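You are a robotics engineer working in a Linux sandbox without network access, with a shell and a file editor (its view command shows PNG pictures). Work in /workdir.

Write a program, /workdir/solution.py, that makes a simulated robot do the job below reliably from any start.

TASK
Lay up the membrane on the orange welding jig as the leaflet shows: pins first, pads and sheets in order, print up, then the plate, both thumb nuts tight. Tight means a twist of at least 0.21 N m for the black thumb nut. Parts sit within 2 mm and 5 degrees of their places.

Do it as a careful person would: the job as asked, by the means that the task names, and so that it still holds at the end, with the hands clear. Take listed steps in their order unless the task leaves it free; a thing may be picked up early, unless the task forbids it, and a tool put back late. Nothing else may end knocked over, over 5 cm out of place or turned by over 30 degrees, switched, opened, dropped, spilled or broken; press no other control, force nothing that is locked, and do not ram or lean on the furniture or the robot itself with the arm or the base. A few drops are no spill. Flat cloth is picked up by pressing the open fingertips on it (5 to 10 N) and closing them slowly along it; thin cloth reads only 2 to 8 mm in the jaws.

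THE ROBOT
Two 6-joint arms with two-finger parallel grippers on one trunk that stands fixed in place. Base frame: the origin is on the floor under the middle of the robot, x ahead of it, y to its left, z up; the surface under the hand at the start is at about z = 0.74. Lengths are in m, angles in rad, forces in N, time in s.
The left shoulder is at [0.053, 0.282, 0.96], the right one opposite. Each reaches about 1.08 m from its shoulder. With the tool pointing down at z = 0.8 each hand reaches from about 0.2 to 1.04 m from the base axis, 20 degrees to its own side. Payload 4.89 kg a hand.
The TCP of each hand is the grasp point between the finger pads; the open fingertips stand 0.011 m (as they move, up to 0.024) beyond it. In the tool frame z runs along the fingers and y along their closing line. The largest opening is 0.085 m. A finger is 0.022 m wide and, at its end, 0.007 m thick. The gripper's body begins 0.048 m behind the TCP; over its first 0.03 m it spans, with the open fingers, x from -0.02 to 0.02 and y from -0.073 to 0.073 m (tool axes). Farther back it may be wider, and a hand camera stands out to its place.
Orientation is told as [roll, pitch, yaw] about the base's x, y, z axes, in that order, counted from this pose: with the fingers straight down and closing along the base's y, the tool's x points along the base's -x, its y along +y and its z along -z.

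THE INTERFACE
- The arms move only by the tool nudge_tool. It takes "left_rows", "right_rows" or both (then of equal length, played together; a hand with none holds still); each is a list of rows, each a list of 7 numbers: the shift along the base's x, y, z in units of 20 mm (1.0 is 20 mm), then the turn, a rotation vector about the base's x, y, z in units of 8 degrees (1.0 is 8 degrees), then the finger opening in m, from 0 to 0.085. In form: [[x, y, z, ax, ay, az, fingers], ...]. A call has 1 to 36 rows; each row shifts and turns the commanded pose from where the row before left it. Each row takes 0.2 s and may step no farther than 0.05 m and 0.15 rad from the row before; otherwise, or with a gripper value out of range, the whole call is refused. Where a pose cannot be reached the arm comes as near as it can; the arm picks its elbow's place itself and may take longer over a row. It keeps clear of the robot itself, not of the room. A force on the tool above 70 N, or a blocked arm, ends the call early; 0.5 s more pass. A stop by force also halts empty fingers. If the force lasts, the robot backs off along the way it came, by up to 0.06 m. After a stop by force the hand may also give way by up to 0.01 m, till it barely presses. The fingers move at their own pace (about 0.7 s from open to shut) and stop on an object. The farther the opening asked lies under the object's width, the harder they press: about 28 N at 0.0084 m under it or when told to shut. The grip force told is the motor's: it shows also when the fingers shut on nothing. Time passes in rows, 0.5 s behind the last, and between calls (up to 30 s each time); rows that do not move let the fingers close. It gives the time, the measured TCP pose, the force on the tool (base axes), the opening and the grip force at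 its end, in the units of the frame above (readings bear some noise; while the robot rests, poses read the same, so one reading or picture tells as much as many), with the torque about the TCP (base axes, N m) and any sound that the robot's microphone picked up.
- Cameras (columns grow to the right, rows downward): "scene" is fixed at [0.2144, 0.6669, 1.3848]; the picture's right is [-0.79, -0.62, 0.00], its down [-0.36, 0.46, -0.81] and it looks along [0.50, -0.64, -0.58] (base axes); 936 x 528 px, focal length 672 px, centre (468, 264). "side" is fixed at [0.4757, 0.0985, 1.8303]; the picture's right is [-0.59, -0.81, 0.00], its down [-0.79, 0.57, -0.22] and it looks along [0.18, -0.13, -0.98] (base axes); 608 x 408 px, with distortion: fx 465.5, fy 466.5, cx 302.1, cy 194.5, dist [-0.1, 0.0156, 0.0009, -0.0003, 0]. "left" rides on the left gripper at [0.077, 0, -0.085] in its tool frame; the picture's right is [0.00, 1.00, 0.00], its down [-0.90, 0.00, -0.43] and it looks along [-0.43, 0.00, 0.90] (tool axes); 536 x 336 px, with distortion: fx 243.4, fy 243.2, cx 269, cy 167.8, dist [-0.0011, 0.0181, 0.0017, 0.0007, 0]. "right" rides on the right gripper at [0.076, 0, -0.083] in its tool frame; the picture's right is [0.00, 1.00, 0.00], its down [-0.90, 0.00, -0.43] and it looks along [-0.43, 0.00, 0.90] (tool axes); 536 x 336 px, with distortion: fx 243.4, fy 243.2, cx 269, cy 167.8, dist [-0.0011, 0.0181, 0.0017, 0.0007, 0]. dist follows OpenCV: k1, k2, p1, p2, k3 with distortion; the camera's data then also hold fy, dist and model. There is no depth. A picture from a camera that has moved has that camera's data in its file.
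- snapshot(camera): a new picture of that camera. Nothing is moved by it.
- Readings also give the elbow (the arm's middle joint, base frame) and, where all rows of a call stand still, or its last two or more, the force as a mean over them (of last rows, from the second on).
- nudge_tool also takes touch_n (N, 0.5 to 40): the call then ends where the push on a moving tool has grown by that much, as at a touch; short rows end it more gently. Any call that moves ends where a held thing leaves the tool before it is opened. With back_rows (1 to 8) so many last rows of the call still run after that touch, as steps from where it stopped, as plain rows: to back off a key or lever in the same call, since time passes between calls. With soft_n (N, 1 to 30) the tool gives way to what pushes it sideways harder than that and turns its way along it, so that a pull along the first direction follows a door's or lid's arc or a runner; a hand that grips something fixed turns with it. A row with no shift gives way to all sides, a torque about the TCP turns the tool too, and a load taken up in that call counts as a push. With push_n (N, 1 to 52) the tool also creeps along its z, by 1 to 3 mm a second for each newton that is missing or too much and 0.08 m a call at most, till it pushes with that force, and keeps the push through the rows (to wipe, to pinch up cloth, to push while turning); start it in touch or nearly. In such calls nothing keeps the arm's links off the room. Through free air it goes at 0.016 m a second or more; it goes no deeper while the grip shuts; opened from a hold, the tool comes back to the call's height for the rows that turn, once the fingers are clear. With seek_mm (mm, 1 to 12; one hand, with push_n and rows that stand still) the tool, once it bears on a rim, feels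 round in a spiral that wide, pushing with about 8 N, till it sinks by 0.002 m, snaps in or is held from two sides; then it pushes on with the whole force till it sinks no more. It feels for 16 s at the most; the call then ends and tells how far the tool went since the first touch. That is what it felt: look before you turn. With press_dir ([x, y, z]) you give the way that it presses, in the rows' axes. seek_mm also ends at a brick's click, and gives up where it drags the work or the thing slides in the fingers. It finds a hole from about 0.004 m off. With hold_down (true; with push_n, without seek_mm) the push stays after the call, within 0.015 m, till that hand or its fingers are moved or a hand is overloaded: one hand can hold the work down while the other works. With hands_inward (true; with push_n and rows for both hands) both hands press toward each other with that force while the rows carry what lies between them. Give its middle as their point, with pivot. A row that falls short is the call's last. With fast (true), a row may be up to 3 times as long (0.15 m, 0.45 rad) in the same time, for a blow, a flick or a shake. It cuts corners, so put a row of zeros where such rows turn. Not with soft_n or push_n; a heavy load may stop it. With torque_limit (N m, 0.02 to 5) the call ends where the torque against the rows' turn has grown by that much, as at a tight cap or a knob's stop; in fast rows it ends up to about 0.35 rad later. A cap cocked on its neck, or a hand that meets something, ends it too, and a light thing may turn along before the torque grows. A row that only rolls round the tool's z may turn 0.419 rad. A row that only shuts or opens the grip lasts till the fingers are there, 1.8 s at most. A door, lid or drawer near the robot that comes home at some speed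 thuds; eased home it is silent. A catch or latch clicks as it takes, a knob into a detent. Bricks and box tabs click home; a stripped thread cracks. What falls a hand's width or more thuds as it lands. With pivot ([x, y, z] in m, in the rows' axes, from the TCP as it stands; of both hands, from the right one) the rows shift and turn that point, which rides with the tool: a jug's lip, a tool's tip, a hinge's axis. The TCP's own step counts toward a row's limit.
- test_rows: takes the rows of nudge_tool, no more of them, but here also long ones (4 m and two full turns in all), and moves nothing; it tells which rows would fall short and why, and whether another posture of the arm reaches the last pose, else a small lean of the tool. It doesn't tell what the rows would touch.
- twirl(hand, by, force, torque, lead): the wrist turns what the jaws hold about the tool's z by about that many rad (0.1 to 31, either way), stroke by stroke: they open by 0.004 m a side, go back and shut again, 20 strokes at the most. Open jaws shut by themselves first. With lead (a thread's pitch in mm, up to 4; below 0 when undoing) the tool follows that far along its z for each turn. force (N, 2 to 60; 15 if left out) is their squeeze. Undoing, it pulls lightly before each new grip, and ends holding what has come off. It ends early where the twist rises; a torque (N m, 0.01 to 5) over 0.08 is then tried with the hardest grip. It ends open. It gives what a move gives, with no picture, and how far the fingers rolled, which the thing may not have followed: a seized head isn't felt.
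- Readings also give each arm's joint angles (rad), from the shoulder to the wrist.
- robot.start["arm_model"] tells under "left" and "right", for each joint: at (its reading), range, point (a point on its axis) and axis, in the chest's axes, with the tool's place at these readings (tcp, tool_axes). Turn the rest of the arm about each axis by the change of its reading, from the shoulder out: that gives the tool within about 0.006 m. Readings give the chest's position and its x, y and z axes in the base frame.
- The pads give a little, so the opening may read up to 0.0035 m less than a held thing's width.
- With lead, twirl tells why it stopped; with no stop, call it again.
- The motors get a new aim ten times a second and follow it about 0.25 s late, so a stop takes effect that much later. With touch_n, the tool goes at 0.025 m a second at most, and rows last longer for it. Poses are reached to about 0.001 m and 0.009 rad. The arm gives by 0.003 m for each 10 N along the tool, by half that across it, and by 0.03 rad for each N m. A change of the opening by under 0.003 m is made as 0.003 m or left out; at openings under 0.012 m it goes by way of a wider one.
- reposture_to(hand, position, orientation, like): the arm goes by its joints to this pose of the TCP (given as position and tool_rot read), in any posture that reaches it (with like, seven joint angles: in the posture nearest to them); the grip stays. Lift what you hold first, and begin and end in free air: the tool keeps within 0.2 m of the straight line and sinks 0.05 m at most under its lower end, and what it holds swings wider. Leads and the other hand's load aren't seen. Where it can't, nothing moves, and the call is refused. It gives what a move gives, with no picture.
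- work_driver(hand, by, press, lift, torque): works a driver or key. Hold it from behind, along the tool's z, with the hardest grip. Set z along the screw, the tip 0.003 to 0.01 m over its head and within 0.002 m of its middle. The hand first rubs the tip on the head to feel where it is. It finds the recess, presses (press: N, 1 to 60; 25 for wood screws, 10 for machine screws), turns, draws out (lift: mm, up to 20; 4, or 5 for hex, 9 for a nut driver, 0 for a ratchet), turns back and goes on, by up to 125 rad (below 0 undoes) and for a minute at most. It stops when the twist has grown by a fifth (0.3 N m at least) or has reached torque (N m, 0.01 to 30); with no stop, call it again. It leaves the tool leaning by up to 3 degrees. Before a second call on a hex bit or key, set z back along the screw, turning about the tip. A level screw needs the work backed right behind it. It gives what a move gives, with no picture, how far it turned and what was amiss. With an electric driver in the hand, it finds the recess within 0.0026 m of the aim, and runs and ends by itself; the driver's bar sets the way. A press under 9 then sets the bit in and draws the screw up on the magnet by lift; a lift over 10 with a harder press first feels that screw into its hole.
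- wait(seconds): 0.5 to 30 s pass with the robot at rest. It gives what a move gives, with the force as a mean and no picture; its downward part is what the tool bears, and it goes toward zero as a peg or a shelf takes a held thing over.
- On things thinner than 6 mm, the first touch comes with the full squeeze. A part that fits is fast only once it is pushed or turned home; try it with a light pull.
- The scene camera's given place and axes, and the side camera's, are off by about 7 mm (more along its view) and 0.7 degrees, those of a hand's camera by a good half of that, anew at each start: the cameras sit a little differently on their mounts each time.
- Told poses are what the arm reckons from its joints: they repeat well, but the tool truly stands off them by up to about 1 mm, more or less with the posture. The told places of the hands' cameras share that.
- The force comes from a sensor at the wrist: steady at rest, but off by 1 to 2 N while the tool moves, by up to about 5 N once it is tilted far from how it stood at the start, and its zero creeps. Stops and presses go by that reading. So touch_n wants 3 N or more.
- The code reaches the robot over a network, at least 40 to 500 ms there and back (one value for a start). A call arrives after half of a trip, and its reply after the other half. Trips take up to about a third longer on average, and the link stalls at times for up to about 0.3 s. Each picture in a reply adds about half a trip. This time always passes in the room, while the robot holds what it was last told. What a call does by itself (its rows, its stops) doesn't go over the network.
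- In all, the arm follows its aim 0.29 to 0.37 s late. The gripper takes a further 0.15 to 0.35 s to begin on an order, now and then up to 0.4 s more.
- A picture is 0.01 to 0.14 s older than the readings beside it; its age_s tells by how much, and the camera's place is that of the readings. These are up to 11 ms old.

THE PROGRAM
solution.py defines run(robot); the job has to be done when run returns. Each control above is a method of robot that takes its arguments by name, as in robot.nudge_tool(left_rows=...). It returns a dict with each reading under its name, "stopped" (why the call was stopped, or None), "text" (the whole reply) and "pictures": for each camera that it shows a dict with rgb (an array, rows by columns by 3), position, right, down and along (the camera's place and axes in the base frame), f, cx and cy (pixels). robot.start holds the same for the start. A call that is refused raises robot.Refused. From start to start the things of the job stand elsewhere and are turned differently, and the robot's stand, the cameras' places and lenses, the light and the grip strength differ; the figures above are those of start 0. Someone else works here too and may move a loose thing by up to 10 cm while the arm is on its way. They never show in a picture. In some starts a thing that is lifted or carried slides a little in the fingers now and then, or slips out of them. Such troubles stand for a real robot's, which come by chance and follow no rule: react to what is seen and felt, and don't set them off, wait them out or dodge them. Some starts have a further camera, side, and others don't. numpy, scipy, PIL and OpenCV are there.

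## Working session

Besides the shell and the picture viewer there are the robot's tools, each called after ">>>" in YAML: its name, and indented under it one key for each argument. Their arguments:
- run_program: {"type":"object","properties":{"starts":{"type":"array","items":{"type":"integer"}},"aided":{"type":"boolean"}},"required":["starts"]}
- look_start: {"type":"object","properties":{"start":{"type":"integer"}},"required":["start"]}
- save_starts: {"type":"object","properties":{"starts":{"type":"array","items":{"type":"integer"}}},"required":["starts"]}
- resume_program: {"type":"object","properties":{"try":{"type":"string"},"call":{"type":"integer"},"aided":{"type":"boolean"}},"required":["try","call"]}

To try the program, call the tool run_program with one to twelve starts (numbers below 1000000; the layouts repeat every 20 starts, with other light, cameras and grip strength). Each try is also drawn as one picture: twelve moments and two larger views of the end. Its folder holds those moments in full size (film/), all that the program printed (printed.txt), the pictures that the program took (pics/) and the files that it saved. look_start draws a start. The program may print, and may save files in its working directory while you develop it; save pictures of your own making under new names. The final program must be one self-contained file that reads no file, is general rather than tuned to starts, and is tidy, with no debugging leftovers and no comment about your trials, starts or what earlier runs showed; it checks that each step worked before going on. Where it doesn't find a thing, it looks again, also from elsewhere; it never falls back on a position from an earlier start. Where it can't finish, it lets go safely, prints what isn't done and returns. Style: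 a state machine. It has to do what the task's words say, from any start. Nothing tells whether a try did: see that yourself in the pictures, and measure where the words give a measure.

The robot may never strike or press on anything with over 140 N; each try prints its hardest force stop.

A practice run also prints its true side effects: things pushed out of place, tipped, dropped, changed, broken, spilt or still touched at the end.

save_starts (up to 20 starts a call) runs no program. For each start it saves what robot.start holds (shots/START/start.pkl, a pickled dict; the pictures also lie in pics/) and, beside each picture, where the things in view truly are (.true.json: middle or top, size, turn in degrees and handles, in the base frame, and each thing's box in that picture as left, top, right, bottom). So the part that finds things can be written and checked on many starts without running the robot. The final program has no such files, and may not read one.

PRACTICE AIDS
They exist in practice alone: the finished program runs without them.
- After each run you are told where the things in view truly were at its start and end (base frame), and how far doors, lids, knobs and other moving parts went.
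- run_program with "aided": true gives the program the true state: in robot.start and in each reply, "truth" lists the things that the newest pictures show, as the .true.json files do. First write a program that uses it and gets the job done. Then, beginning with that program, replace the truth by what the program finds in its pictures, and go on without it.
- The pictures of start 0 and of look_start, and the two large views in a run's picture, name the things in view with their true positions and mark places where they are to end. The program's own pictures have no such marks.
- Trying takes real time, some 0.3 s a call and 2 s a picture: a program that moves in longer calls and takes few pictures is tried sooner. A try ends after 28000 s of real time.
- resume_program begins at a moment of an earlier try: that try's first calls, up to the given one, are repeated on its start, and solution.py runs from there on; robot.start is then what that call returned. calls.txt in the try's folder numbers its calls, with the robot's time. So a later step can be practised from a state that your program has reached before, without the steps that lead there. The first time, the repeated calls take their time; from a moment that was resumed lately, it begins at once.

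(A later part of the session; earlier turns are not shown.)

```bash
cd /workdir; cat dev/src/f_arm.py dev/src/g_plan.py
```

```text
# ---------------------------------------------------------------- the arms

class Link:
    """Calls the robot and keeps its latest readings."""

    def __init__(self, robot):
        self.robot = robot
        self.reply = robot.start

    def call(self, control, **arguments):
        try:
            reply = getattr(self.robot, control)(**arguments)
        except self.robot.Refused as refusal:
            raise Trouble(f'{control} was refused: {refusal}')
        if 'time_s' in reply:
            self.reply = reply
        return reply


class Arm:
    """One arm: its readings, its reach, its moves and its camera."""

    def __init__(self, link, name):
        self.link, self.name = link, name
        self.side = 1 if name == 'left' else -1
        self.opening = min(self.width, WIDE_OPEN)
        self.aim = self.pose            # the commanded pose, from which the next rows count
        self.mounting = np.zeros(6)
        self.jig = None                 # the jig's pose as this arm reckons it
        start = link.robot.start
        model = start['arm_model'][name]
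        point, across = np.array(model['point']), np.array(model['axis'][1])
        in_plane = point - np.outer(point @ across, across)
        self.shoulder = np.array(start['chest position']) + point[0]
        self.stretch = sum(np.linalg.norm(in_plane[a] - in_plane[b]) for a, b in ((3, 1), (4, 3)))
        self.offset = (point[6] - point[0]) @ across
        self.hand = (model['tcp'] - point[5]) @ model['tool_axes'][2]
        self.wrist = np.sqrt(np.sum((model['tcp'] - point[5]) ** 2) - self.hand ** 2)

    def reading(self, what):
        return np.array(self.link.reply[f'{self.name}_{what}'], float)

    @property
    def pose(self):
        R = Rotation.from_euler('xyz', self.reading('tool_rot')).as_matrix() @ FINGERS_DOWN
        return Pose(self.reading('position'), R)

    @property
    def width(self):
        return float(self.reading('gripper_width'))

    def posture(self, tool):
        """With the tool at this pose: the reach to spare, the arm's heading and the wrist's roll."""
        wrist = tool.p - self.hand * tool.R[:, 2] - self.shoulder
        radius = max(np.hypot(*wrist[:2]), abs(self.offset) + 1e-3)
        heading = np.arctan2(wrist[1], wrist[0]) - np.arcsin(self.offset / radius)
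        across = np.array([-np.sin(heading), np.cos(heading), 0.0])
        ahead = unit(np.cross(tool.R[:, 2], across))
        spare = self.stretch - np.linalg.norm(wrist - self.offset * across - self.wrist * ahead)
        return spare, heading, np.arctan2(-ahead @ tool.R[:, 1], -ahead @ tool.R[:, 0])

    def reaches(self, tool):
        spare, _, roll = self.posture(tool)
        return spare > 0.013 and abs(roll) < 2.9 and tool.p[1] * self.side > -0.22

    def leaning_out(self, tool, pivot):
        """The pose, leaned about a point by as much as it takes to reach it."""
        axis = np.cross(unit((pivot - self.shoulder) * (1, 1, 0)), UP)
        for lean in np.arange(0, 0.9, 0.05):
            leaned = Pose(pivot, turn(lean * axis)) * tool.shifted(-pivot)
            if self.posture(leaned)[0] > 0.014:
                break
        return leaned

    def path(self, poses, step):
        """Poses from one to the next in straight lines, with the wrist inside its range."""
        path = [poses[0]]
        for start, goal in zip(poses, poses[1:]):
            a, b = split_axes(start.R), split_axes(goal.R)
            for angles, pose in ((a, start), (b, goal)):
                heading = self.posture(pose)[1]
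                angles[0] = heading + wrap(angles[0] - heading)
            turning = abs(b[0] - a[0]) + np.linalg.norm(b[1:] - a[1:])
            count = int(np.ceil(max(np.linalg.norm(goal.p - start.p) / step, turning / 0.145) - 1e-4))
            for share in np.arange(1, count + 1) / max(count, 1):
                angles = a + share * (b - a)
                path.append(Pose(start.p + share * (goal.p - start.p), tool_axes(angles[0], angles[1:])))
        return path

    def call(self, control, aim=None, **arguments):
        """Make a call that moves this arm, and follow where its commanded pose has got to."""
        reply = self.link.call(control, **arguments)
        arrived = aim and not reply['stopped'] and aim.near(self.pose, 0.0018, 0.012)
        self.aim = aim.toward(self.pose, 0.3) if arrived else self.pose
        return reply

    def move(self, *poses, opening=None, step=0.04, rest=1, **options):
        """Go through poses and rest for some rows; returns why it was stopped, or None."""
        if opening is not None:
            self.opening = float(np.clip(opening, 0.0, WIDE_OPEN))
        path = self.path([self.aim, *poses], step)
        path += [path[-1]] * rest
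        for first in range(0, len(path) - 1, 36):
            part = path[first:first + 37]
            rows = [[*((b.p - a.p) / 0.02).tolist(),
                     *(turn_vector(b.R @ a.R.T) / np.radians(8)).tolist(), self.opening]
                    for a, b in zip(part, part[1:])]
            stopped = self.call('nudge_tool', part[-1], **{f'{self.name}_rows': rows}, **options)['stopped']
            if stopped:
                return stopped
        return None

    def go(self, *poses, **options):
        """A move through free air."""
        stopped = self.move(*poses, **options)
        if stopped or not self.pose.near(poses[-1], 0.008, 0.05):
            raise Trouble(f'the {self.name} arm was {stopped or "unable to reach its aim"}')

    def settle(self, goal):
        """Go to a pose nearby, as exactly as the steps of the joints allow."""
        for _ in range(4):
            if self.pose.near(goal, 0.0007, 0.006):
                break
            self.go(goal)

    def lower(self, z, touch=4.0):
        """Go straight down to a height, or to a touch; returns how far above that height it ended."""
        self.move(self.aim.shifted((z - self.aim.p[2]) * UP), step=0.003, touch_n=touch)
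        return self.pose.p[2] - z

    def jaws(self, opening):
        self.move(opening=opening, rest=3)

    def look(self, opening=None):
        """A picture, blind where the fingers are, or where they would be at this opening."""
        picture = self.link.call('snapshot', camera=self.name)['pictures'][self.name]
        return View(picture, self.pose, opening or self.width, self.mounting)


# ---------------------------------------------------------------- planning a grip

@dataclass
class Hold:
    """How a kind of part is held. Heights count from its underside."""
    openings: tuple     # to come down with, the roomiest first
    squeeze: float      # the opening asked for to hold it
    contact: float      # height of the middle of the contact
    tips: float         # height of the fingertips
    leaning_tips: float = None


HOLDS = {'pin': Hold((0.024, 0.016), 0.004, 0.019, 0.015, 0.011),
         'nut': Hold((0.045, 0.038), 0.024, 0.012, 0.005, 0.002),
         'plate': Hold((0.064, 0.058), 0.040, 0.006, 0.002, 0.0015)}
SHEET_HOLD = Hold((0.064, 0.058), 0.046, 0.0, -0.008)
LYING_PIN_TIPS = 0.0012
STAND_UP_LEAN = 0.96        # a lying pin is taken at this lean, and stood up at the rest of a right angle
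LEANS = (0.2, 0.35, 0.5, 0.65, 0.8, 0.9)
YAWS = np.radians(np.arange(0, 360, 10))
TRAVEL_HEIGHT = 0.072       # of the lowest point of the hand and its load


def hold_of(part):
    return HOLDS.get(part.kind, SHEET_HOLD)


def pinch(width, contact, tips, lean=0.0):
    """A tool that shuts along x on a contact over the origin. Its camera is toward y, and uppermost."""
    R = turn((lean, 0, 0)) @ tool_axes(-np.pi / 2)
    rise, slope = contact - tips, max(np.tan(lean), 1e-6)
    chord = (-rise * slope, min(rise / slope, FINGER_WIDTH / np.cos(lean) - rise * slope))
    lowest_corner = np.array([0, -np.mean(chord), tips])
    return Pose(lowest_corner + FINGER_WIDTH / 2 * R[:, 0] - fingertip(width) * R[:, 2], R)


@dataclass
class Plan:
    arm: Arm
    part: Box
    start: Pose         # of the part, turned so that the jaws shut along its x axis
    grip: Pose          # the tool in the part's frame
    opening: float
    cost: float
    goal: Pose = None
    final: bool = False     # whether the goal is the part's place on the jig


class Planner:
    """Chooses the arm, the grip and the goal for a part."""

    def __init__(self, bench, arms):
        self.bench, self.arms = bench, arms

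    def aloft(self, tool, load=None):
        """The pose, raised until the hand and its load (a Box in the tool's frame, which may sag) clear the studs."""
        points = hand_solids(tool, 0.02).reshape(-1, 3)
        if load is not None:
            points = np.vstack([points, tool(load.corners()) - 0.08 * load.size[1] * UP])
        return tool.shifted(max(self.bench.height + TRAVEL_HEIGHT - points[:, 2].min(), 0) * UP)

    def cost(self, arm, tool, opening, boxes):
        """How awkward it is to come straight down to a pose; infinite if that cannot be done."""
        if not (arm.reaches(tool) and arm.reaches(self.aloft(tool).shifted(0.01 * UP))):
            return np.inf
        solids = hand_solids(tool, opening)
        near = [box for box in boxes if np.linalg.norm(box.middle - tool.p) < 0.2 + max(box.size)]
        room = gaps(np.vstack([solids + rise * UP for rise in (0, 0.03, 0.06)]), tool.R, near) if near else np.ones(1)
        if room.min() < 0.0005 or solids[..., 2].min() < self.bench.height + 0.0005:
            return np.inf
        wanted = np.array([0.03 if box.kind in ('leaflet', 'wall') else 0.01 for box in near])
        spare, _, roll = arm.posture(tool)
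        return (np.sum(np.maximum(1 - room / wanted, 0) ** 2) + 0.03 * abs(roll) ** 2
                + 0.3 * max(1 - spare / 0.08, 0) + 0.3 * (np.pi - tool.tilt))

    def grips(self, part, leans):
        """Pairs of the part's pose and a tool pose in its frame, each with a penalty."""
        hold, width = hold_of(part), part.size[0]
        if part.lying:
            foot, axis = part.pose.p, part.pose.R[:, 2]
            for lean in leans:
                for end in (0, np.pi) if lean < STAND_UP_LEAN else (0,):
                    along = 0.018 if lean == STAND_UP_LEAN else 0.012
                    frame = Pose.flat(*(foot + along * axis - width / 2 * UP), np.arctan2(axis[0], -axis[1]) + end)
                    yield part.pose, part.pose.inverse() * frame * pinch(width, width / 2, LYING_PIN_TIPS, lean), 0.0
            return
        for lean in leans:
            grip = pinch(width, hold.contact, hold.leaning_tips if lean else hold.tips, lean)
            if part.kind == 'plate':
                for end in (0, np.pi):
                    for cant in (0.0, -0.04, 0.04, -0.07, 0.07) if lean else (0.0,):
                        canted = Pose((0, 0, abs(cant) * width / 2), turn((0, cant, 0))) * grip
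                        yield part.pose, Pose.flat(0, 0, 0, end) * canted, 8 * abs(cant)
            elif part.kind in LAYERS:
                for end in (0, np.pi):
                    for rank, offset in enumerate((0.030, 0.042, 0.018, 0.0)):
                        yield part.pose, Pose.flat(0, 0, 0, end) * grip.shifted((0, offset, 0)), 0.1 * rank
            else:
                for yaw in YAWS:
                    yield Pose.flat(*part.pose.p, yaw), grip, 0.0

    def stages(self, part):
        """Leans to try, goals for an arm and whether they are final; the most direct way first."""
        bench = self.bench
        yaws = [0.0] if part.kind in LAYERS else YAWS

        def seats(arm):
            return [arm.jig * Pose.flat(*seat, yaw) for seat in bench.seats(part.kind) for yaw in yaws]

        def spots(_):
            return [Pose.flat(*spot, yaw) for spot in bench.spots(part) for yaw in yaws[::2]]

        def crosswise(_):
            return [Pose.flat(*spot + part.size[0] / 2 * UP, yaw) * Pose(R=turn((0, np.pi / 2, 0)))
                    for spot in bench.spots(part) for yaw in (-np.pi / 2, np.pi / 2)]

        if part.lying:
            return [((STAND_UP_LEAN,), spots, False), ((0.0, *LEANS), crosswise, False)]
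        if part.kind in HOLDS:
            return [((0.0,), seats, True), ((0.0, *LEANS), spots, False)]
        return [((0.0,), seats, True)]

    def best_goal(self, plan, goals, final):
        """Give a plan the least awkward of these goals; returns whether there is one."""
        boxes = self.bench.boxes(plan.part, *(LAYERS if final else ()))
        opening = hold_of(plan.part).openings[-1]
        costs = [self.cost(plan.arm, goal * plan.grip, opening, boxes) for goal in goals]
        if not costs or min(costs) == np.inf:
            return False
        plan.goal, plan.final = goals[np.argmin(costs)], final
        plan.cost += min(costs)
        return True

    def plan(self, part, arms=None):
        boxes = self.bench.boxes(part)
        for stage, (leans, goals, final) in enumerate(self.stages(part)):
            plans = []
            for arm in arms or self.arms:
                picks = [Plan(arm, part, start, grip, opening,
                              10 * stage + penalty + 0.3 * rank + self.cost(arm, start * grip, opening, boxes))
                         for start, grip, penalty in self.grips(part, leans)
                         for rank, opening in enumerate(hold_of(part).openings)]
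                picks = sorted((pick for pick in picks if pick.cost < np.inf), key=lambda pick: pick.cost)
                places = goals(arm) if picks else []
                plans += next(([pick] for pick in picks[:8] if self.best_goal(pick, places, final)), [])
            if plans:
                return min(plans, key=lambda plan: plan.cost)
        return None
```

```bash
cd /workdir; cat dev/src/h_job.py; cat dev/debug.py dev/build.sh
```

```text
# ---------------------------------------------------------------- the job

# Where a hand looks from, for the left hand: its place relative to the jig and its yaw or pitch.
CALIBRATION_LOOKS = (((0, 0, 0.135), 0.0), ((0, -0.07, 0.125), np.pi / 2), ((0, 0, 0.16), -0.8),
                     ((0, 0.07, 0.125), -np.pi / 2), ((0, 0.10, 0.095), -np.pi / 2))
SURVEY_LOOKS = (((-0.15, 0.09, 0.20), 0.0), ((0.0, 0.09, 0.20), 0.0), ((0.14, 0.09, 0.19), 0.0),
                ((0.22, 0.30, 0.20), -0.3), ((0.14, 0.30, 0.19), 0.0), ((0.0, 0.30, 0.20), 0.0),
                ((-0.15, 0.30, 0.20), 0.0))
SURVEY_SHIFTS = ((0, 0, 0), (0.03, -0.07, -0.02), (-0.06, 0.05, -0.02))
THREAD_PITCH_MM, TIGHT_TORQUE = 1.25, 0.30
MOST_TRIES = 16             # in one step of the leaflet


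class Job:
    """The state machine. Each state is a method that returns the next state, or None at the end."""

    def __init__(self, robot):
        self.link = Link(robot)
        self.arms = [Arm(self.link, 'left'), Arm(self.link, 'right')]
        self.bench = self.planner = self.plan = None
        self.step = 0               # how many steps of the leaflet are done
        self.tries = 0
        self.surveys = 0
        self.holding = False

    def run(self):
        state = self.find_jig
        while state:
            try:
                state = state()
            except Trouble as trouble:
                print(f'{state.__name__}: {trouble}')
                self.tries += 1
                state = {self.give_up: self.finish, self.finish: None}.get(state, self.recover)
        if self.step < len(LEAFLET):
            print('Not done:', ', '.join(LEAFLET[self.step:]))

    # ------------------------------------------------------------ getting about

    def load(self, arm):
        """What the arm holds, as a Box in its tool's frame."""
        if self.holding and arm is self.plan.arm:
            return Box(self.plan.part.kind, self.plan.grip.inverse())
        return None

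    def travel(self, arm, goal, opening=None):
        """Rise over the things on the bench, go round the leaflet if need be, and end at goal."""
        ends = [self.planner.aloft(pose, self.load(arm)) for pose in (arm.aim, goal)]
        tall = self.bench.of_kind('leaflet') + self.bench.of_kind('wall')

        def room(pose):
            return gaps(hand_solids(pose, WIDE_OPEN), pose.R, tall).min() if tall else 1.0

        wanted = min(0.02, *(room(pose) - 0.002 for pose in ends))
        for back in (0.0, 0.08, 0.16, 0.24):
            way = [ends[0], *(pose.shifted((-back, 0, 0)) for pose in ends), ends[1]]
            if all(room(pose) > wanted for pose in arm.path(way, 0.02)):
                break
        else:
            raise Trouble('there is no way past the leaflet')
        if opening is not None and ends[0].p[2] > arm.aim.p[2] + 0.002:
            arm.go(ends[0])
        arm.go(*way, goal, opening=opening, step=0.025 if self.holding else 0.045)

    def park(self, arm):
        goal = Pose((0.46, 0.44 * arm.side + self.bench.jig.p[1] / 2, self.bench.height + 0.24), tool_axes(0))
        if np.linalg.norm(arm.pose.p - goal.p) > 0.02:
            self.travel(arm, goal)

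    def use(self, arm):
        """Make room for this arm."""
        for other in self.arms:
            if other is not arm:
                self.park(other)

    def look_from(self, arm, pose, at=None):
        self.travel(arm, arm.leaning_out(pose, pose.p if at is None else at), WIDE_OPEN)
        return arm.look()

    # ------------------------------------------------------------ states: getting to know the bench

    def find_jig(self):
        views = []
        for x, y, z, pitch in ((0.56, 0.22, 0.28, 0.0), (0.60, 0.18, 0.34, -0.3), (0.50, 0.30, 0.34, -0.15)):
            for arm in self.arms:
                arm.go(Pose((x, y * arm.side, BENCH + z), tool_axes(0, (0, pitch))), opening=WIDE_OPEN)
                views.append(arm.look())
            jig = find_jig(views, ((0.65, 0), (0.4, 0.5)), BENCH)
            if jig:
                self.bench = Bench(jig)
                self.planner = Planner(self.bench, self.arms)
                return self.calibrate
        raise Trouble('the jig is not in sight')

    def calibrate(self):
        """Each arm feels the height of the jig's bed, and fits the jig and its camera's mounting."""
        rough = self.bench.jig
        for arm in self.arms:
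            self.use(arm)
            arm.mounting = np.zeros(6)
            views = [self.look_from(arm, Pose(rough.p + np.multiply(place, (1, arm.side, 1)), tool_axes(yaw * arm.side)))
                     for place, yaw in CALIBRATION_LOOKS]
            touch = Pose(rough((0, 0, BED_SIZE[2] + fingertip(0.015))), tool_axes(-np.pi / 2 * arm.side))
            self.travel(arm, touch.shifted(0.045 * UP), 0.015)
            arm.go(touch.shifted(0.015 * UP))
            higher = arm.lower(touch.p[2] - 0.015, 3.5) - 0.015
            fit = fit_jig(views, rough.shifted(higher * UP))
            if abs(higher) > 0.013 or fit.share < 0.7:
                raise Trouble(f'the {arm.name} arm cannot make out the jig')
            arm.jig, arm.mounting = fit.pose, fit.mounting
        left, right = (arm.jig for arm in self.arms)
        self.bench = Bench(Pose((left.p + right.p) / 2, left.R))
        self.planner = Planner(self.bench, self.arms)
        return self.survey

    def survey(self):
        """Both hands look over the whole bench, each time from other places."""
        origin = self.bench.jig.p
        shift = SURVEY_SHIFTS[self.surveys % len(SURVEY_SHIFTS)]
        self.surveys += 1
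        views = []
        for arm in sorted(self.arms, key=lambda arm: abs(arm.pose.p[1] - origin[1])):
            self.use(arm)
            views += [self.look_from(arm, Pose(origin + np.add(place, shift) * (1, arm.side, 1), tool_axes(0, (0, pitch))))
                      for place, pitch in SURVEY_LOOKS]
        self.bench.survey(views)
        return self.choose

    # ------------------------------------------------------------ states: one step of the leaflet

    def choose(self):
        """Take the handiest of the parts that the next step calls for."""
        if self.step == len(LEAFLET):
            return self.finish
        self.tries += 1
        if self.tries > MOST_TRIES:
            return self.give_up
        kind = LEAFLET[self.step]
        parts = self.bench.of_kind(kind)
        plans = [plan for plan in map(self.planner.plan, parts) if plan]
        if not plans:
            self.plan = None
            raise Trouble(f'no {kind} is within reach' if parts else f'no {kind} is in sight')
        self.plan = min(plans, key=lambda plan: plan.cost)
        return self.inspect

    def inspect(self):
        """Look at the part and its neighbours from close by, and plan the grip on what is seen."""
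        arm, part = self.plan.arm, self.plan.part
        self.use(arm)
        tool = self.plan.start * self.plan.grip
        over = tool.shifted(-0.075 * tool.R[:, 2])
        views = []
        for shift in ((-0.05, 0.03), (-0.01, -0.04), (0, 0)):
            pose = arm.leaning_out(over.nudged((*shift, 0, 0, 0, 0)), part.middle)
            pose = self.planner.aloft(pose)
            if not any(shift) or self.planner.cost(arm, pose, WIDE_OPEN, self.bench.boxes()) < np.inf:
                views.append(self.look_from(arm, pose, part.middle))
        area = (part.middle[:2], (0.13, 0.13))
        if part.kind in LAYERS:
            self.bench.refresh(views, (area[0], (0.25, 0.25)), part.kind)
        for kind in ('nut', 'pin'):
            if kind in LEAFLET[self.step:]:
                self.bench.refresh(views, area, kind)
        for seen in self.bench.of_kind(part.kind):
            if seen is not part and np.linalg.norm(seen.middle - part.middle) < 0.012:
                self.plan = self.planner.plan(seen, [arm])
                return self.pick if self.plan else self.choose
        if part in self.bench.parts:
            self.bench.parts.remove(part)
        print(f'The {part.kind} is not where it seemed to be')
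        return self.choose

    def pick(self):
        plan = self.plan
        arm, part, hold = plan.arm, plan.part, hold_of(plan.part)
        tool = plan.start * plan.grip
        above = tool.shifted((part.corners()[:, 2].max() + 0.006 - hand_solids(tool, part.size[0])[..., 2].min()) * UP)
        self.travel(arm, self.planner.aloft(above), plan.opening)
        arm.go(above)
        arm.settle(above)
        if arm.lower(tool.p[2], 5.0) > 0.0015:
            raise Trouble(f'the fingers met something on their way to the {part.kind}')
        arm.jaws(hold.squeeze)
        self.holding = True
        self.check_hold()
        arm.go(self.planner.aloft(arm.aim, self.load(arm)), step=0.012)
        self.check_hold()
        if not plan.final:
            return self.set_down
        return {'pin': self.insert_pin, 'nut': self.start_nut}.get(part.kind, self.lay_layer)

    def grips_part(self):
        arm, part = self.plan.arm, self.plan.part
        return abs(arm.width - part.size[0]) < 0.002

    def check_hold(self):
        if not self.grips_part():
            raise Trouble(f'the {self.plan.part.kind} is not in the jaws')

    def let_go(self, pose):
        """Open the jaws and rise; the part is then reckoned to be at this pose."""
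        arm, part = self.plan.arm, self.plan.part
        arm.jaws(hold_of(part).openings[-1])
        self.holding = False
        part.pose = pose
        arm.go(self.planner.aloft(arm.aim), step=0.015)

    def set_down(self):
        """Put the part on the bench, where it can be taken with the fingers straight down."""
        plan = self.plan
        tool = plan.goal * plan.grip
        self.travel(plan.arm, self.planner.aloft(tool, self.load(plan.arm)))
        plan.arm.go(tool.shifted(0.015 * UP))
        plan.arm.lower(tool.p[2] - 0.002, 3.5)
        self.let_go(plan.goal)
        return self.choose

    def align(self, height):
        """Hold the part over its place with its underside at this height, going by what the camera sees."""
        plan = self.plan
        arm = plan.arm
        goal = plan.goal.shifted((arm.jig.p[2] + height - plan.goal.p[2]) * UP)
        self.travel(arm, self.planner.aloft(goal * plan.grip, self.load(arm)))
        for _ in range(4):
            self.check_hold()
            plan.grip = self.grip_in_view()
            miss = goal.inverse() * arm.pose * plan.grip.inverse()
            if np.hypot(*miss.p[:2]) + abs(miss.yaw) * plan.part.size[1] / 2 < 0.0008 and miss.near(Pose(), 0.002, 0.025):
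                return
            arm.go(goal * plan.grip)
            arm.settle(goal * plan.grip)

    def grip_in_view(self):
        """The tool's pose in the frame of the part that it holds."""
        plan = self.plan
        kind = plan.part.kind
        view = plan.arm.look(0.075)
        if kind == 'pin':
            self.seen = Fit(view.tool * plan.grip.inverse(), None, 0, 0)
            return plan.grip
        if kind == 'nut':
            fit = fit_nut([view], view.tool * plan.grip.inverse(), (0.0005, 0.002, 0.0003, 0, 0, 0))
        else:
            fit = fit_held_layer(view, kind, plan.grip)
        self.seen = fit
        return fit.pose.inverse() * view.tool if fit.share > 0.45 else plan.grip

    def lower_part(self, height, touch):
        """Lower the part's underside to a height on the jig; returns how far above that it stopped."""
        arm = self.plan.arm
        underside = (arm.pose * self.plan.grip.inverse()).p[2]
        return arm.lower(arm.pose.p[2] + arm.jig.p[2] + height - underside, touch)

    def feel_in(self):
        """Feel round for the hole; returns how far the part sank."""
        arm = self.plan.arm
        before = arm.pose.p[2]
        arm.move(rest=3, push_n=10, seek_mm=4)
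        return before - arm.pose.p[2]

    def insert_pin(self):
        self.align(BED_SIZE[2] + 0.004)
        short = self.lower_part(PIN_SEAT - 0.002, 6.0) - 0.002
        if short > 0.004:
            short -= self.feel_in()
        if short > 0.004:
            raise Trouble('the pin does not go into its bushing')
        self.let_go(self.plan.goal)
        return self.check_pin

    def check_pin(self):
        arm, goal = self.plan.arm, self.plan.goal
        over = Pose(goal.p + 0.09 * UP, arm.pose.R)
        views = [self.look_from(arm, over.nudged((x, 0, 0, 0, 0, 0)), goal.p) for x in (0, -0.05)]
        fit = self.seen = fit_pin(views, goal, (0.0005, 0.0005, 0.003, 0, 0, 0))
        if fit.share < 0.4 or np.linalg.norm(fit.pose.p - goal.p) > 0.003:
            raise Trouble('the pin is not seen in its bushing')
        return self.next_step

    def lay_layer(self):
        """Lower the layer over the studs until the fingertips are just above the stack, and let it drop."""
        plan = self.plan
        arm, seat = plan.arm, plan.goal.p[2] - plan.arm.jig.p[2]
        for _ in range(4):
            self.align(STUD_SIZE[2] + 0.005)
            tips = plan.grip((0, 0, fingertip(plan.part.size[0])))[2]
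            self.lower_part(seat + max(0.0015 - tips, -0.001), 6.0)
            self.check_hold()
            plan.grip = self.grip_in_view()
            seen = arm.jig.inverse() * arm.pose * plan.grip.inverse()
            if seen([(*stud, 0) for stud in STUDS])[:, 2].max() < STUD_SIZE[2] - 0.006:
                self.let_go(plan.goal)
                return self.check_layer
        raise Trouble(f'the {plan.part.kind} does not go over the studs')

    def check_layer(self):
        """See that the layer is uppermost, and feel that it lies flat; press it down where it does not."""
        arm, part, goal = self.plan.arm, self.plan.part, self.plan.goal
        axes = tool_axes(split_axes(arm.aim.R)[0])
        top = goal.shifted(part.size[2] * UP)
        if part.kind != 'pad':
            view = self.look_from(arm, Pose(goal.p + 0.09 * UP, axes).nudged((0.035, 0, 0, 0, 0, 0)), goal.p)
            if not shows_on_top(view, part.kind, LEAFLET[self.step - 1], top):
                raise Trouble(f'the {part.kind} is not seen on the stack')
        for y in (0, -0.055, 0.055, 0, 0.055, -0.055, 0):
            touch = Pose(top((0, y, fingertip(0.015))), axes)
            self.travel(arm, touch.shifted(0.04 * UP), 0.015)
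            higher = arm.lower(touch.p[2] - 0.004, 8.0 if y else 4.0) - 0.004
            if abs(higher) < 0.0013 and not y:
                arm.go(self.planner.aloft(arm.aim))
                return self.next_step
            if not -0.002 < higher < 0.012:
                break
        raise Trouble(f'the {part.kind} does not lie flat on the stack')

    def start_nut(self):
        self.align(STUD_SIZE[2] + 0.004)
        short = self.lower_part(STUD_SIZE[2] - 0.009, 4.0)
        if short > 0.007:
            short -= self.feel_in()
        if short > 0.007:
            raise Trouble('the nut does not go onto its stud')
        return self.tighten

    def tighten(self):
        arm = self.plan.arm
        self.holding = False
        for _ in range(6):
            reply = arm.call('twirl', hand=arm.name, by=31, lead=THREAD_PITCH_MM, torque=TIGHT_TORQUE)
            if 'rose to the torque' in reply['text']:
                break
        else:
            raise Trouble('the nut does not get tight')
        self.let_go(self.plan.goal)
        return self.check_nut

    def check_nut(self):
        arm, goal = self.plan.arm, self.plan.goal
        over = Pose(goal.p + 0.08 * UP, (goal * self.plan.grip).R)
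        views = [self.look_from(arm, over.nudged((x, 0, 0, 0, 0, 0)), goal.p) for x in (0, -0.05)]
        fit = self.seen = fit_nut(views, goal, (0.0005, 0.0005, 0.003, 0, 0, 0))
        if fit.share < 0.4 or np.linalg.norm(fit.pose.p - goal.p) > 0.002:
            raise Trouble('the nut is not seen down on the plate')
        return self.next_step

    def next_step(self):
        self.plan.part.placed = True
        print(f'Step {self.step + 1} is done: {self.plan.part.kind}')
        self.step += 1
        self.tries = 0
        return self.choose

    # ------------------------------------------------------------ states: trouble and the end

    def recover(self):
        """Free the hand, and find out anew where things are."""
        if self.tries > MOST_TRIES:
            return self.give_up
        if not all(arm.jig for arm in self.arms):
            return self.calibrate if self.bench else self.find_jig
        plan, holding = self.plan, self.holding
        if holding and self.grips_part():
            plan.goal = plan.start
            return self.set_down
        if holding:
            self.let_go(plan.part.pose)
        return self.survey

    def give_up(self):
        if self.holding:
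            self.set_down()
        return self.finish

    def finish(self):
        if self.bench:
            for arm in self.arms:
                self.park(arm)
        return None


def run(robot):
    Job(robot).run()


# ======== dev only
import pickle, time as _time
_LOG=open('log.txt','w'); _SH=[]; _ST={'state':'','truth':[]}
np.set_printoptions(precision=4,suppress=True,linewidth=200)
def _log(*a): print(*a,file=_LOG); _LOG.flush()
_call=Link.call
def _dcall(self,control,**k):
    r=_call(self,control,**k)
    if r.get('truth'): _ST['truth']=r['truth']
    if control!='snapshot':
        h='left' if 'left_rows' in k or k.get('hand')=='left' else 'right'
        extra=[l for l in r['text'].split('\n') if not l.startswith(('left_','right_','chest','time_s','truth')) and 'joints allow' not in l]
        opts={a:b for a,b in k.items() if not a.endswith('rows')}
        if opts or extra or _VERBOSE: _log(f"   {r['time_s']:.0f} {h[0]} {control} n={len(k.get(h+'_rows',[]))} {opts} p={r[h+'_position']} rot={r[h+'_tool_rot']} F={r[h+'_wrist_force']} T={r[h+'_wrist_torque']} w={r[h+'_gripper_width']} {r[h+'_gripper_force']} {' | '.join(extra)[:330]}")
    else: _ST['pic']=r['pictures'][k['camera']]
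    return r
Link.call=_dcall
_VERBOSE=True
_look=Arm.look
def _dlook(self,*a):
    v=_look(self,*a); p=dict(_ST['pic']); p['rgb']=cv2.imencode('.png',p['rgb'])[1]
    _SH.append(dict(pic=p,tag=_ST['state'],hand=self.name,tool=(v.tool.p,v.tool.R),w=v.opening,truth=self.link.reply.get('truth') or [],t=self.link.reply['time_s'],mount=self.mounting.copy(),step=_ST['job'].step))
    _log(f"   look #{len(_SH)-1}")
    return v
Arm.look=_dlook
def _near(kind,p):
    T=[t for t in _ST['truth'] if kind in t['name'] and (kind=='pin')==('register' in t['name'])]
    if not T: return ''
    t=min(T,key=lambda t:np.linalg.norm(p-t['centre'])); return f"truth {t['centre']} yaw {t['yaw']} tilt {t['tilt']} err {((p-t['centre'])*1000).round(1)}"
def _desc(p):
    t=p.start*p.grip; g=p.goal*p.grip
    return f"{p.part.kind} {p.part.middle} {'lying '+str(p.part.pose.R[:,2].round(2)) if p.part.lying else ''} {p.arm.name} c{p.cost:.1f} o{p.opening} ang{np.degrees(split_axes(t.R)).round()} -> {'seat' if p.final else 'spot'} {p.goal.p} ang{np.degrees(split_axes(g.R)).round()} {_near(p.part.kind,p.part.middle)}"
def _wrap(name):
    f=getattr(Job,name)
    def g(self,*a):
        if name not in ('grip_in_view',): _ST['state']=name; _log(f"== {self.link.reply['time_s']:.0f} step {self.step} {name}")
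        else: before=self.plan.grip
        _ST['job']=self; self.seen=None
        try: r=f(self,*a)
        except Trouble as e:
            _log('!! TROUBLE',e); raise
        finally:
            s=self.seen
            if s is not None and name.startswith('check'):
                d=self.plan.goal.inverse()*s.pose; _log(f"   seen share {s.share:.2f} n {s.count} d {(d.p*1000).round(1)} rot {np.degrees(turn_vector(d.R)).round(2)} {_near(self.plan.part.kind,Box(self.plan.part.kind,s.pose).middle)}")
        if name=='grip_in_view':
            d=before*self.plan.arm.pose.inverse()*s.pose
            _log(f"   inhand share {s.share:.2f} n {s.count} d {(d.p*1000).round(1)} rot {np.degrees(turn_vector(d.R)).round(2)} {_near(self.plan.part.kind,Box(self.plan.part.kind,s.pose).middle)}")
        if name in('choose','inspect') and self.plan and self.step<12: _log('   plan',_desc(self.plan))
        if name=='calibrate': _log('   cal',[(a.jig.p,round(np.degrees(a.jig.yaw),2),(a.mounting*1000).round(1)) for a in self.arms])
        if name=='survey': _log('   parts',[(p.kind,*p.middle.round(3).tolist()) for p in self.bench.parts if not p.placed])
        return r
    g.__name__=name; setattr(Job,name,g)
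for _n in _STATES: _wrap(_n)
_print=print
def print(*a,**k):
    if k or not str(a[0]).startswith('Step'): _print(*a,**k)
def run(robot):
    job=Job(robot)
    try: job.run()
    finally:
        pickle.dump(dict(shots=_SH,jigs={a.name:(a.jig.p,a.jig.R) for a in job.arms if a.jig}),open('data.pkl','wb'))
        _print('steps',job.step,'t',round(job.link.reply['time_s']),'cpu',round(_time.process_time()))
#!/bin/bash
# dev/build.sh [final]  -> solution.py
cd /workdir
cat dev/src/[a-h]_*.py > solution.py
if [ "$1" != final ]; then
python3 - >> solution.py <<'P'
import re
s=open('/workdir/dev/src/h_job.py').read()
skip={'__init__','run','load','travel','park','use','look_from','grips_part','check_hold','let_go','align','lower_part','feel_in'}
skip|=set(open('/workdir/dev/skip.txt').read().split())
print('\n_STATES=',[n for n in re.findall(r'^    def (\w+)\(self',s,re.M) if n not in skip])
P
cat dev/debug.py >> solution.py
[ -n "$2" ] && cat $2 >> solution.py
fi
python3 -m pyflakes solution.py 2>/dev/null || python3 -m py_compile solution.py
```

```bash
cd /workdir; cat tmp/gen.py; echo -----; cat tmp/drops.py; echo -----; cat tmp/v19.py; echo ----; cat dev/x4.py; echo ----; cat dev/data.py; cat tmp/lg tmp/py
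```

```text
from drops import *
COMPASS=np.array([np.cos(np.arange(16)*np.pi/8+0.1),np.sin(np.arange(16)*np.pi/8+0.1)])
def contrast(view, evidence, solids, band):
    pixels = view.project(solids)
    hull = np.take_along_axis(pixels, np.argmax(pixels @ COMPASS, 1)[..., None], 1)
    edge = np.roll(hull, -1, 1) - hull
    length = np.linalg.norm(edge, axis=-1)
    out = edge[..., ::-1] * (1, -1) / (length[..., None] + 1e-6) * band * view.focal[0] / np.linalg.norm(solids[0,0] - view.camera.p)
    shares = (np.arange(9) + 0.5) / 9
    depth = np.tile([0.25, 0.6, 1.0], 3)
    total = 0
    for sign in (1, -1):
        places = hull[:, :, None] + edge[:, :, None] * shares[:, None] - sign * out[:, :, None] * depth[:, None]
        total += sign * view.sample(evidence, places.reshape(len(solids), -1, 2)).reshape(*length.shape, -1).mean(-1)
    return np.sum(total * length, 1) / (2 * length.sum(1))

def fit_solid(terms, poses, spread, rounds=9, count=200):
    """terms: (view, evidence, points, band, weight)"""
    rng=np.random.default_rng(0)
    def score(p,R):
        return sum(w*contrast(v,e,np.einsum('hij,nj->hni',R,pts)+p[:,None],band) for v,e,pts,band,w in terms)
    best=[]
    for pose in poses:
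        mean,cov=np.zeros(6),np.diag(np.square(spread))
        for _ in range(rounds):
            steps=rng.multivariate_normal(mean,cov,count); steps[0]=mean
            s=score(pose(steps[:,:3]),pose.R@turn(steps[:,3:]))
            top=steps[np.argsort(-s)[:count//8]]
            cov=0.7*np.cov(top.T)+0.3*cov; mean=top.mean(0)
        f=pose.nudged(mean); best.append((score(f.p[None],f.R[None])[0],f))
    return sorted(best,key=lambda b:-b[0])

def hue(rgb):
    log=np.log(rgb+4); return log[...,::2]-log[...,1:2]
def stands_out(view,size):
    around=cv2.medianBlur(view.rgb.astype(np.uint8),size).astype(np.float32)
    return np.clip(np.linalg.norm(np.log((view.rgb+4)/(around+4)),axis=-1)/0.12-2,-1,1)
def pin_ev(view):
    return np.minimum(colour_evidence(view.rgb,'grey'),stands_out(view,51)).astype(np.float32)*view.clear
def brass_ev(view):
    return (np.clip(1.6-np.linalg.norm(hue(view.rgb)-(0.28,-1.0),axis=-1)/0.2,-1,1)*view.clear).astype(np.float32)
def nut_ev(view):
    return (np.maximum(np.minimum(colour_evidence(view.rgb,'grey'),np.clip((170-view.rgb[...,0])/30,-1,1)),brass_ev(view))*view.clear).astype(np.float32)
def bore_ev(view):
    b=np.log(view.rgb.mean(-1)+6); return (np.clip(cv2.morphologyEx(b,cv2.MORPH_BLACKHAT,np.ones((25,25),np.uint8))*3-1,-1,1)*view.clear).astype(np.float32)
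def discs(*rz): return np.vstack([ring(0,0,z,r,16)[:,:3] for r,z in rz])
def pin_ev(view):
    pale=view.rgb.min(-1)
    around=cv2.medianBlur(pale.astype(np.uint8),61).astype(np.float32)
    return (np.minimum(colour_evidence(view.rgb,'grey'),np.clip(np.log((pale+4)/(around+4))/0.12-2,-1,1))*view.clear).astype(np.float32)
def nut_ev(view):
    return (np.maximum(np.minimum(colour_evidence(view.rgb,'grey'),np.clip((140-view.rgb[...,0])/30,-1,1)),brass_ev(view))*view.clear).astype(np.float32)
PIN=discs((.005,-.0145),(.005,.0045),(.0043,.0105),(.0028,.0145))
NUT=discs((.008,-.0085),(.0145,-.0015),(.0145,.0085))
def pin_terms(views): return [(v,pin_ev(v),PIN,0.003,1/len(views)) for v in views]
def nut_terms(views):
    T=[]
    for v in views:
        b=bore_ev(v); w=1/len(views)
        T+=[(v,nut_ev(v),NUT,0.005,w),(v,brass_ev(v),discs((.008,-.0085)),0.003,w*0.6),(v,b,discs((.004,.0085)),0.003,w*0.4),(v,b,discs((.004,-.0085)),0.003,w*0.2)]
    return T
def tophat(image,size): return cv2.morphologyEx(image.astype(np.float32),cv2.MORPH_TOPHAT,cv2.getStructuringElement(cv2.MORPH_ELLIPSE,(size,size)))
def pin_ev2(view):
    grey=-np.linalg.norm(hue(cv2.GaussianBlur(view.rgb,None,0.6))-HUES['grey'],axis=-1)
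    pale=np.log(view.rgb.min(-1)+6)
    ev=np.maximum(tophat(grey,31)/0.1,tophat(pale,31)/0.2)-2
    return (np.clip(np.minimum(ev,(grey+0.38)/0.08),-1,1)*view.clear).astype(np.float32)
TRUEYAW=[-39,-95,5,-91,-143,-61,-90,133,12,-111,96,-67,-106,111]
-----
from data import *
import re
def drops(starts=(81,87,88,91,92,93,94,97)):
    out=[]
    for s in starts:
        V=loadrun(f'016_start{s}'); L=[l for l in open(f'/workdir/runs/016_start{s}/log.txt') if l.startswith('DROP')]
        steps=sorted({v.step for v in V if v.step>=100})
        for st,l in zip(steps,L):
            W=[v for v in V if v.step==st]; m=re.match(r'DROP (\w+) k .* at \[(.*)\] -> \[(.*)\] yaw (\S+) tilt (\S+)',l)
            J=W[0].jig; at=J.p+np.array(m[2].split(),float); to=J.p+np.array(m[3].split(),float)
            out.append(dict(start=s,kind=m[1],at=at,to=to,yaw=float(m[4]),tilt=float(m[5]),search=[v for v in W if v.tag.startswith('search')],close=[v for v in W if v.tag.startswith('close')],jig=J,all=V))
    return out
def crop(v,p,r=40,k=2):
    u=np.round(v.project(p)).astype(int); im=np.clip(v.rgb,0,255).astype(np.uint8); im=cv2.copyMakeBorder(im,200,200,200,200,cv2.BORDER_CONSTANT)
    u=np.clip(u,(-100,-100),(600,400))+200
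    return cv2.resize(im[u[1]-r:u[1]+r,u[0]-r:u[0]+r],None,fx=k,fy=k,interpolation=cv2.INTER_CUBIC)
-----
from gen import *
A=[d for d in drops() if d['kind']=='pin' and d['tilt']>80 and d['close'] and d['start']!=97]
PIN=discs((.005,-.0145),(.005,.008),(.0045,.0105),(.0027,.0145))
import gen
rng=np.random.default_rng(2)
def pin_ev3(view):
    grey=-np.linalg.norm(hue(view.rgb)-HUES['grey'],axis=-1)
    pale=np.log(view.rgb.min(-1)+6)
    ev=np.maximum(np.minimum(tophat(grey,25)/0.12-2,tophat(pale,25)/0.1-1),tophat(pale,25)/0.25-2)
    return (np.clip(np.minimum(ev,(grey+0.38)/0.08),-1,1)*view.clear).astype(np.float32)
for ev in (pin_ev,pin_ev2,pin_ev3):
  for band,K in ((0.003,16),(0.0015,16),(0.0015,32)):
    gen.COMPASS=np.array([np.cos(np.arange(K)*2*np.pi/K+0.05),np.sin(np.arange(K)*2*np.pi/K+0.05)])
    for name in ('search','close'):
        out=[];E=[];S=[]
        for d,yaw in zip(A,TRUEYAW):
            vs=[v for v in d[name] if v.shows(d['to'])]; p=d['to']+rng.normal(0,.001,3); T=[(v,ev(v),PIN,band,1/len(vs)) for v in vs]
            s=[fit_solid(T,[Pose.flat(*p,np.radians(yaw)+e)*Pose(R=turn((0,np.pi/2,0)))],(.002,.002,.002,.1,0.0001,0.0001),count=120)[0] for e in (0,np.pi)]
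            out.append(round(100*(s[0][0]-s[1][0]))); E.append(s[0][1].p-d['to']); S.append(s[0][0])
        print(ev.__name__,band,K,name,out,'rms',(np.sqrt(np.mean(np.square(E),0))*1000).round(1),'min score',round(min(S),2))
----

def run(robot):
    global _VERBOSE; _VERBOSE=False
    job=Job(robot); link=job.link; rng=np.random.default_rng(int(abs(robot.start['pictures']['scene']['rgb'].astype(int).sum()))%100000)
    try:
        s=job.find_jig
        while s.__name__!='choose': s=s()
        J=job.bench.jig
        def T(kind,p):
            L=[t for t in _ST['truth'] if kind in t['name'] and (kind=='pin')==('register' in t['name'])]
            return min(L,key=lambda t:np.linalg.norm(p-t['centre']))
        for n,kind in enumerate(('pin','pin','pin','nut','nut','green','yellow','pad')):
            try:
                job.step=LEAFLET.index(kind); job.tries=0; job.holding=False
                s=job.choose()
                if s.__name__!='inspect': continue
                s=s()
                if s.__name__!='pick': continue
                s=s(); plan=job.plan; a=plan.arm
                if not plan.final: job.set_down(); _log('set down',T(kind,plan.goal.p)); job.step=LEAFLET.index(kind); job.choose()()(); plan=job.plan; a=plan.arm
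                goal=job.planner.aloft(plan.goal*plan.grip,job.load(a)); here=a.aim
                way=[here,goal]
                if kind in LAYERS:
                    sg=np.sign(plan.start.p[1]-J.p[1]); way=[here,here.shifted((0,-sg*0.125,0)),goal.shifted((0,sg*0.10,0)),goal]
                path=a.path(way,0.025); k=rng.integers(len(path)//(3 if kind in LAYERS else 8),len(path)+(0 if kind in LAYERS else 3))
                a.move(*path[1:k+1],rest=0,step=0.03) if k>0 else None
                hold=a.opening; at=(a.pose*plan.grip.inverse()).p
                a.move(*path[k+1:k+2],opening=hold_of(plan.part).openings[0],rest=2); job.holding=False
                job.bench.parts.remove(plan.part)
                job.step=100+n; _ST['state']='search_'+kind
                for x,y in ((-.09,.05),(0,.05),(.09,.05),(.09,-.05),(0,-.05),(-.09,-.05)):
                    p=Pose((min(at[0]+x,J.p[0]+.17),at[1]+y,J.p[2]+0.115),tool_axes(0)); job.look_from(a,p)
                t=T(kind,at); _log('DROP',kind,'k',k,'of',len(path),'at',(at-J.p).round(3),'->',(t['centre']-J.p).round(3),'yaw',t['yaw'],'tilt',t['tilt'])
                c=np.array(t['centre']); _ST['state']='close_'+kind
                if c[2]>0.7 and kind not in LAYERS:
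                    for dx,dy,yaw in ((.03,.03,0),(-.02,-.03,0),(0,0,np.pi/2*a.side)):
                        p=job.planner.aloft(Pose((c[0]+dx,c[1]+dy,J.p[2]+0.085),tool_axes(yaw)))
                        if job.planner.cost(a,a.leaning_out(p,c),WIDE_OPEN,job.bench.boxes())<np.inf: job.look_from(a,p,c)
            except Trouble as e:
                _log('!!',kind,e)
                if job.holding: job.plan.arm.jaws(0.064); job.holding=False
        job.finish()
    finally:
        pickle.dump(dict(shots=_SH,jigs={a.name:(a.jig.p,a.jig.R) for a in job.arms if a.jig}),open('data.pkl','wb'))
----
import sys,glob,pickle,importlib,numpy as np,cv2,subprocess
sys.path.insert(0,'/workdir/dev'); sys.path.insert(0,'/workdir/tmp')
subprocess.run('cat /workdir/dev/src/[a-h]_*.py > /workdir/tmp/sol.py',shell=True)
from sol import *
import sol
from mont import mont
np.set_printoptions(precision=4,suppress=True,linewidth=160)
def mkview(s,mount=None):
    p=dict(s['pic']); p['rgb']=cv2.imdecode(p['rgb'],1)
    v=View(p,Pose(*s['tool']),s['w'],np.zeros(6) if mount is None else mount); v.tag=s['tag']; v.hand=s['hand']; return v
def load(start):
    d=pickle.load(open(glob.glob(f'/workdir/runs/0*_start{start}/data.pkl')[0],'rb'))
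    V=[mkview(s) for s in d['shots']]
    T={}
    for s in d['shots']:
        for t in s['truth']:
            if not any(k[0]==t['name'] and np.hypot(k[1]-t['centre'][0],k[2]-t['centre'][1])<0.004 for k in T): T[(t['name'],*t['centre'])]=t
    return d['J'],V,list(T.values())
STARTS=[20,21,22,23,24,25,26,27,28,29,30,31,32,34,36,50]
def show(v):
    im=np.clip(v.rgb,0,255).astype(np.uint8).copy()
    cs,_=cv2.findContours((v.clear<0.5).astype(np.uint8),cv2.RETR_LIST,cv2.CHAIN_APPROX_SIMPLE)
    cv2.drawContours(im,cs,-1,(255,0,255),1); return im
import os
def jig_outline(eye):
    o=[sharp_edges(rectangle(0,0,0.012,0.11,0.29),eye,0.012),hole(rectangle(-0.040,0,0.012,0.0164,0.121))]
    o+=[hole(ring(x,y,0.0125,0.0037,10)) for x,y in SCREWS]
    return np.vstack(o)
def loadc(start):
    J,V,T=load(start); fn=f'/workdir/tmp/cal_{start}.pkl'
    if not os.path.exists(fn):
        C={}
        for h in ('left','right'):
            W=[v for v in V if v.hand==h and v.tag=='cal']; P=Pose(J)
            S=[(v,v.rgb[...,1]-v.rgb[...,0],jig_outline(P.inverse()(v.camera.p))) for v in W]
            f=fit_outline(S,P,(.01,.01,0,0,0,.05),(.004,)*3+(.01,)*3,reaches=(12,8,4,2,2))
            C[h]=(f.mounting,f.pose.p,f.pose.R)
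        pickle.dump(C,open(fn,'wb'))
    C=pickle.load(open(fn,'rb'))
    for v in V: v.remount(C[v.hand][0]); v.jig=Pose(*C[v.hand][1:])
    return J,V,T
def ortho(v,pose,x,y,res):
    X,Y=np.meshgrid(np.arange(x[1],x[0],-res),np.arange(y[1],y[0],-res),indexing='ij')
    px=v.project(pose(np.stack([X,Y,0*X],-1)))
    return v.sample(v.rgb,px),v.sample(v.clear,px)

def loadrun(run):
    d=pickle.load(open(glob.glob(f'/workdir/runs/{run}*/data.pkl')[0],'rb'))
    V=[]
    for s in d['shots']:
        v=mkview(s,s['mount']); v.truth=s['truth']; v.t=s['t']; v.step=s['step']; v.jig=Pose(*d['jigs'][s['hand']]) if s['hand'] in d['jigs'] else None; V.append(v)
    return V
def big(v,k=2,crop=None):
    im=np.clip(v.rgb,0,255).astype(np.uint8)
    im=cv2.resize(im,None,fx=k,fy=k,interpolation=cv2.INTER_CUBIC)
    return im
def draw(im,v,pts,k=2,c=(255,0,255)):
    for u in v.project(pts): cv2.circle(im,tuple(np.round(((u+0.5)*k-0.5)*16).astype(int)),12,c,-1,cv2.LINE_AA,4)
    return im
#!/bin/bash
# tmp/lg RUN PATTERN BEFORE AFTER [n-th]
f=$(ls -d /workdir/runs/$1*|head -1)/log.txt
n=$(grep -n -- "$2" $f | sed -n "${5:-1}p" | cut -d: -f1)
sed -n "$((n-$3>0?n-$3:1)),$((n+$4))p" $f | sed 's/nudge_tool //; s/, /,/g; s/the commanded pose is now the measured one//' | cut -c1-${W:-250}
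#!/bin/bash
PYTHONPATH=$PYTHONPATH:/workdir/dev:/workdir/tmp exec python3 "$@"
```

```bash
cd /workdir; ls; ls runs 2>/dev/null | tail -30
```

```text
__pycache__
dev
pics
runs
shots
solution.py
start0
tmp
truth_all.txt
010_start50
011_start41
011_start47
011_start52
012_start41
013_start41
013_start47
013_start51
013_start52
013_start53
013_start54
013_start55
013_start57
014_start52
014_start53
014_start61
014_start67
014_start71
014_start72
014_start73
014_start74
015_start72
016_start81
016_start87
016_start88
016_start91
016_start92
016_start93
016_start94
016_start97
```

>>> look_start:
  start: 3

```text
time_s: 0.0
left_position: [0.5765, 0.1975, 1.0028]
left_tool_rot: [-0.002, 0.0, 0.0]
left_wrist_force: [0.0, 0.0, 0.0]
left_wrist_torque: [0.0, 0.0, 0.0]
left_gripper_width: 0.0853
left_gripper_force: 0.1
left_joint angles: [0.166, 0.182, 0.0, 1.735, 1.918, 1.569, 0.166]
left_elbow: [0.1349, 0.4, 1.3779]
right_position: [0.6095, -0.224, 1.0525]
right_tool_rot: [0.0, 0.0, -0.002]
right_wrist_force: [0.0, 0.0, 0.0]
right_wrist_torque: [0.0, 0.0, 0.0]
right_gripper_width: 0.0853
right_gripper_force: 0.1
right_joint angles: [0.112, 0.201, 0.0, 1.581, 1.782, 1.571, 0.112]
right_elbow: [0.1429, -0.404, 1.376]
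chest position: [-0.0, 0.0, 0.96]
chest axes: [[1.0, -0.0002, 0.0], [0.0002, 1.0, 0.0], [0.0, 0.0, 1.0]]
pictures: runs/017_start3/pics/000_scene.png, runs/017_start3/pics/000_right.png, runs/017_start3/pics/000_left.png, runs/017_start3/pics/000_side.png
```

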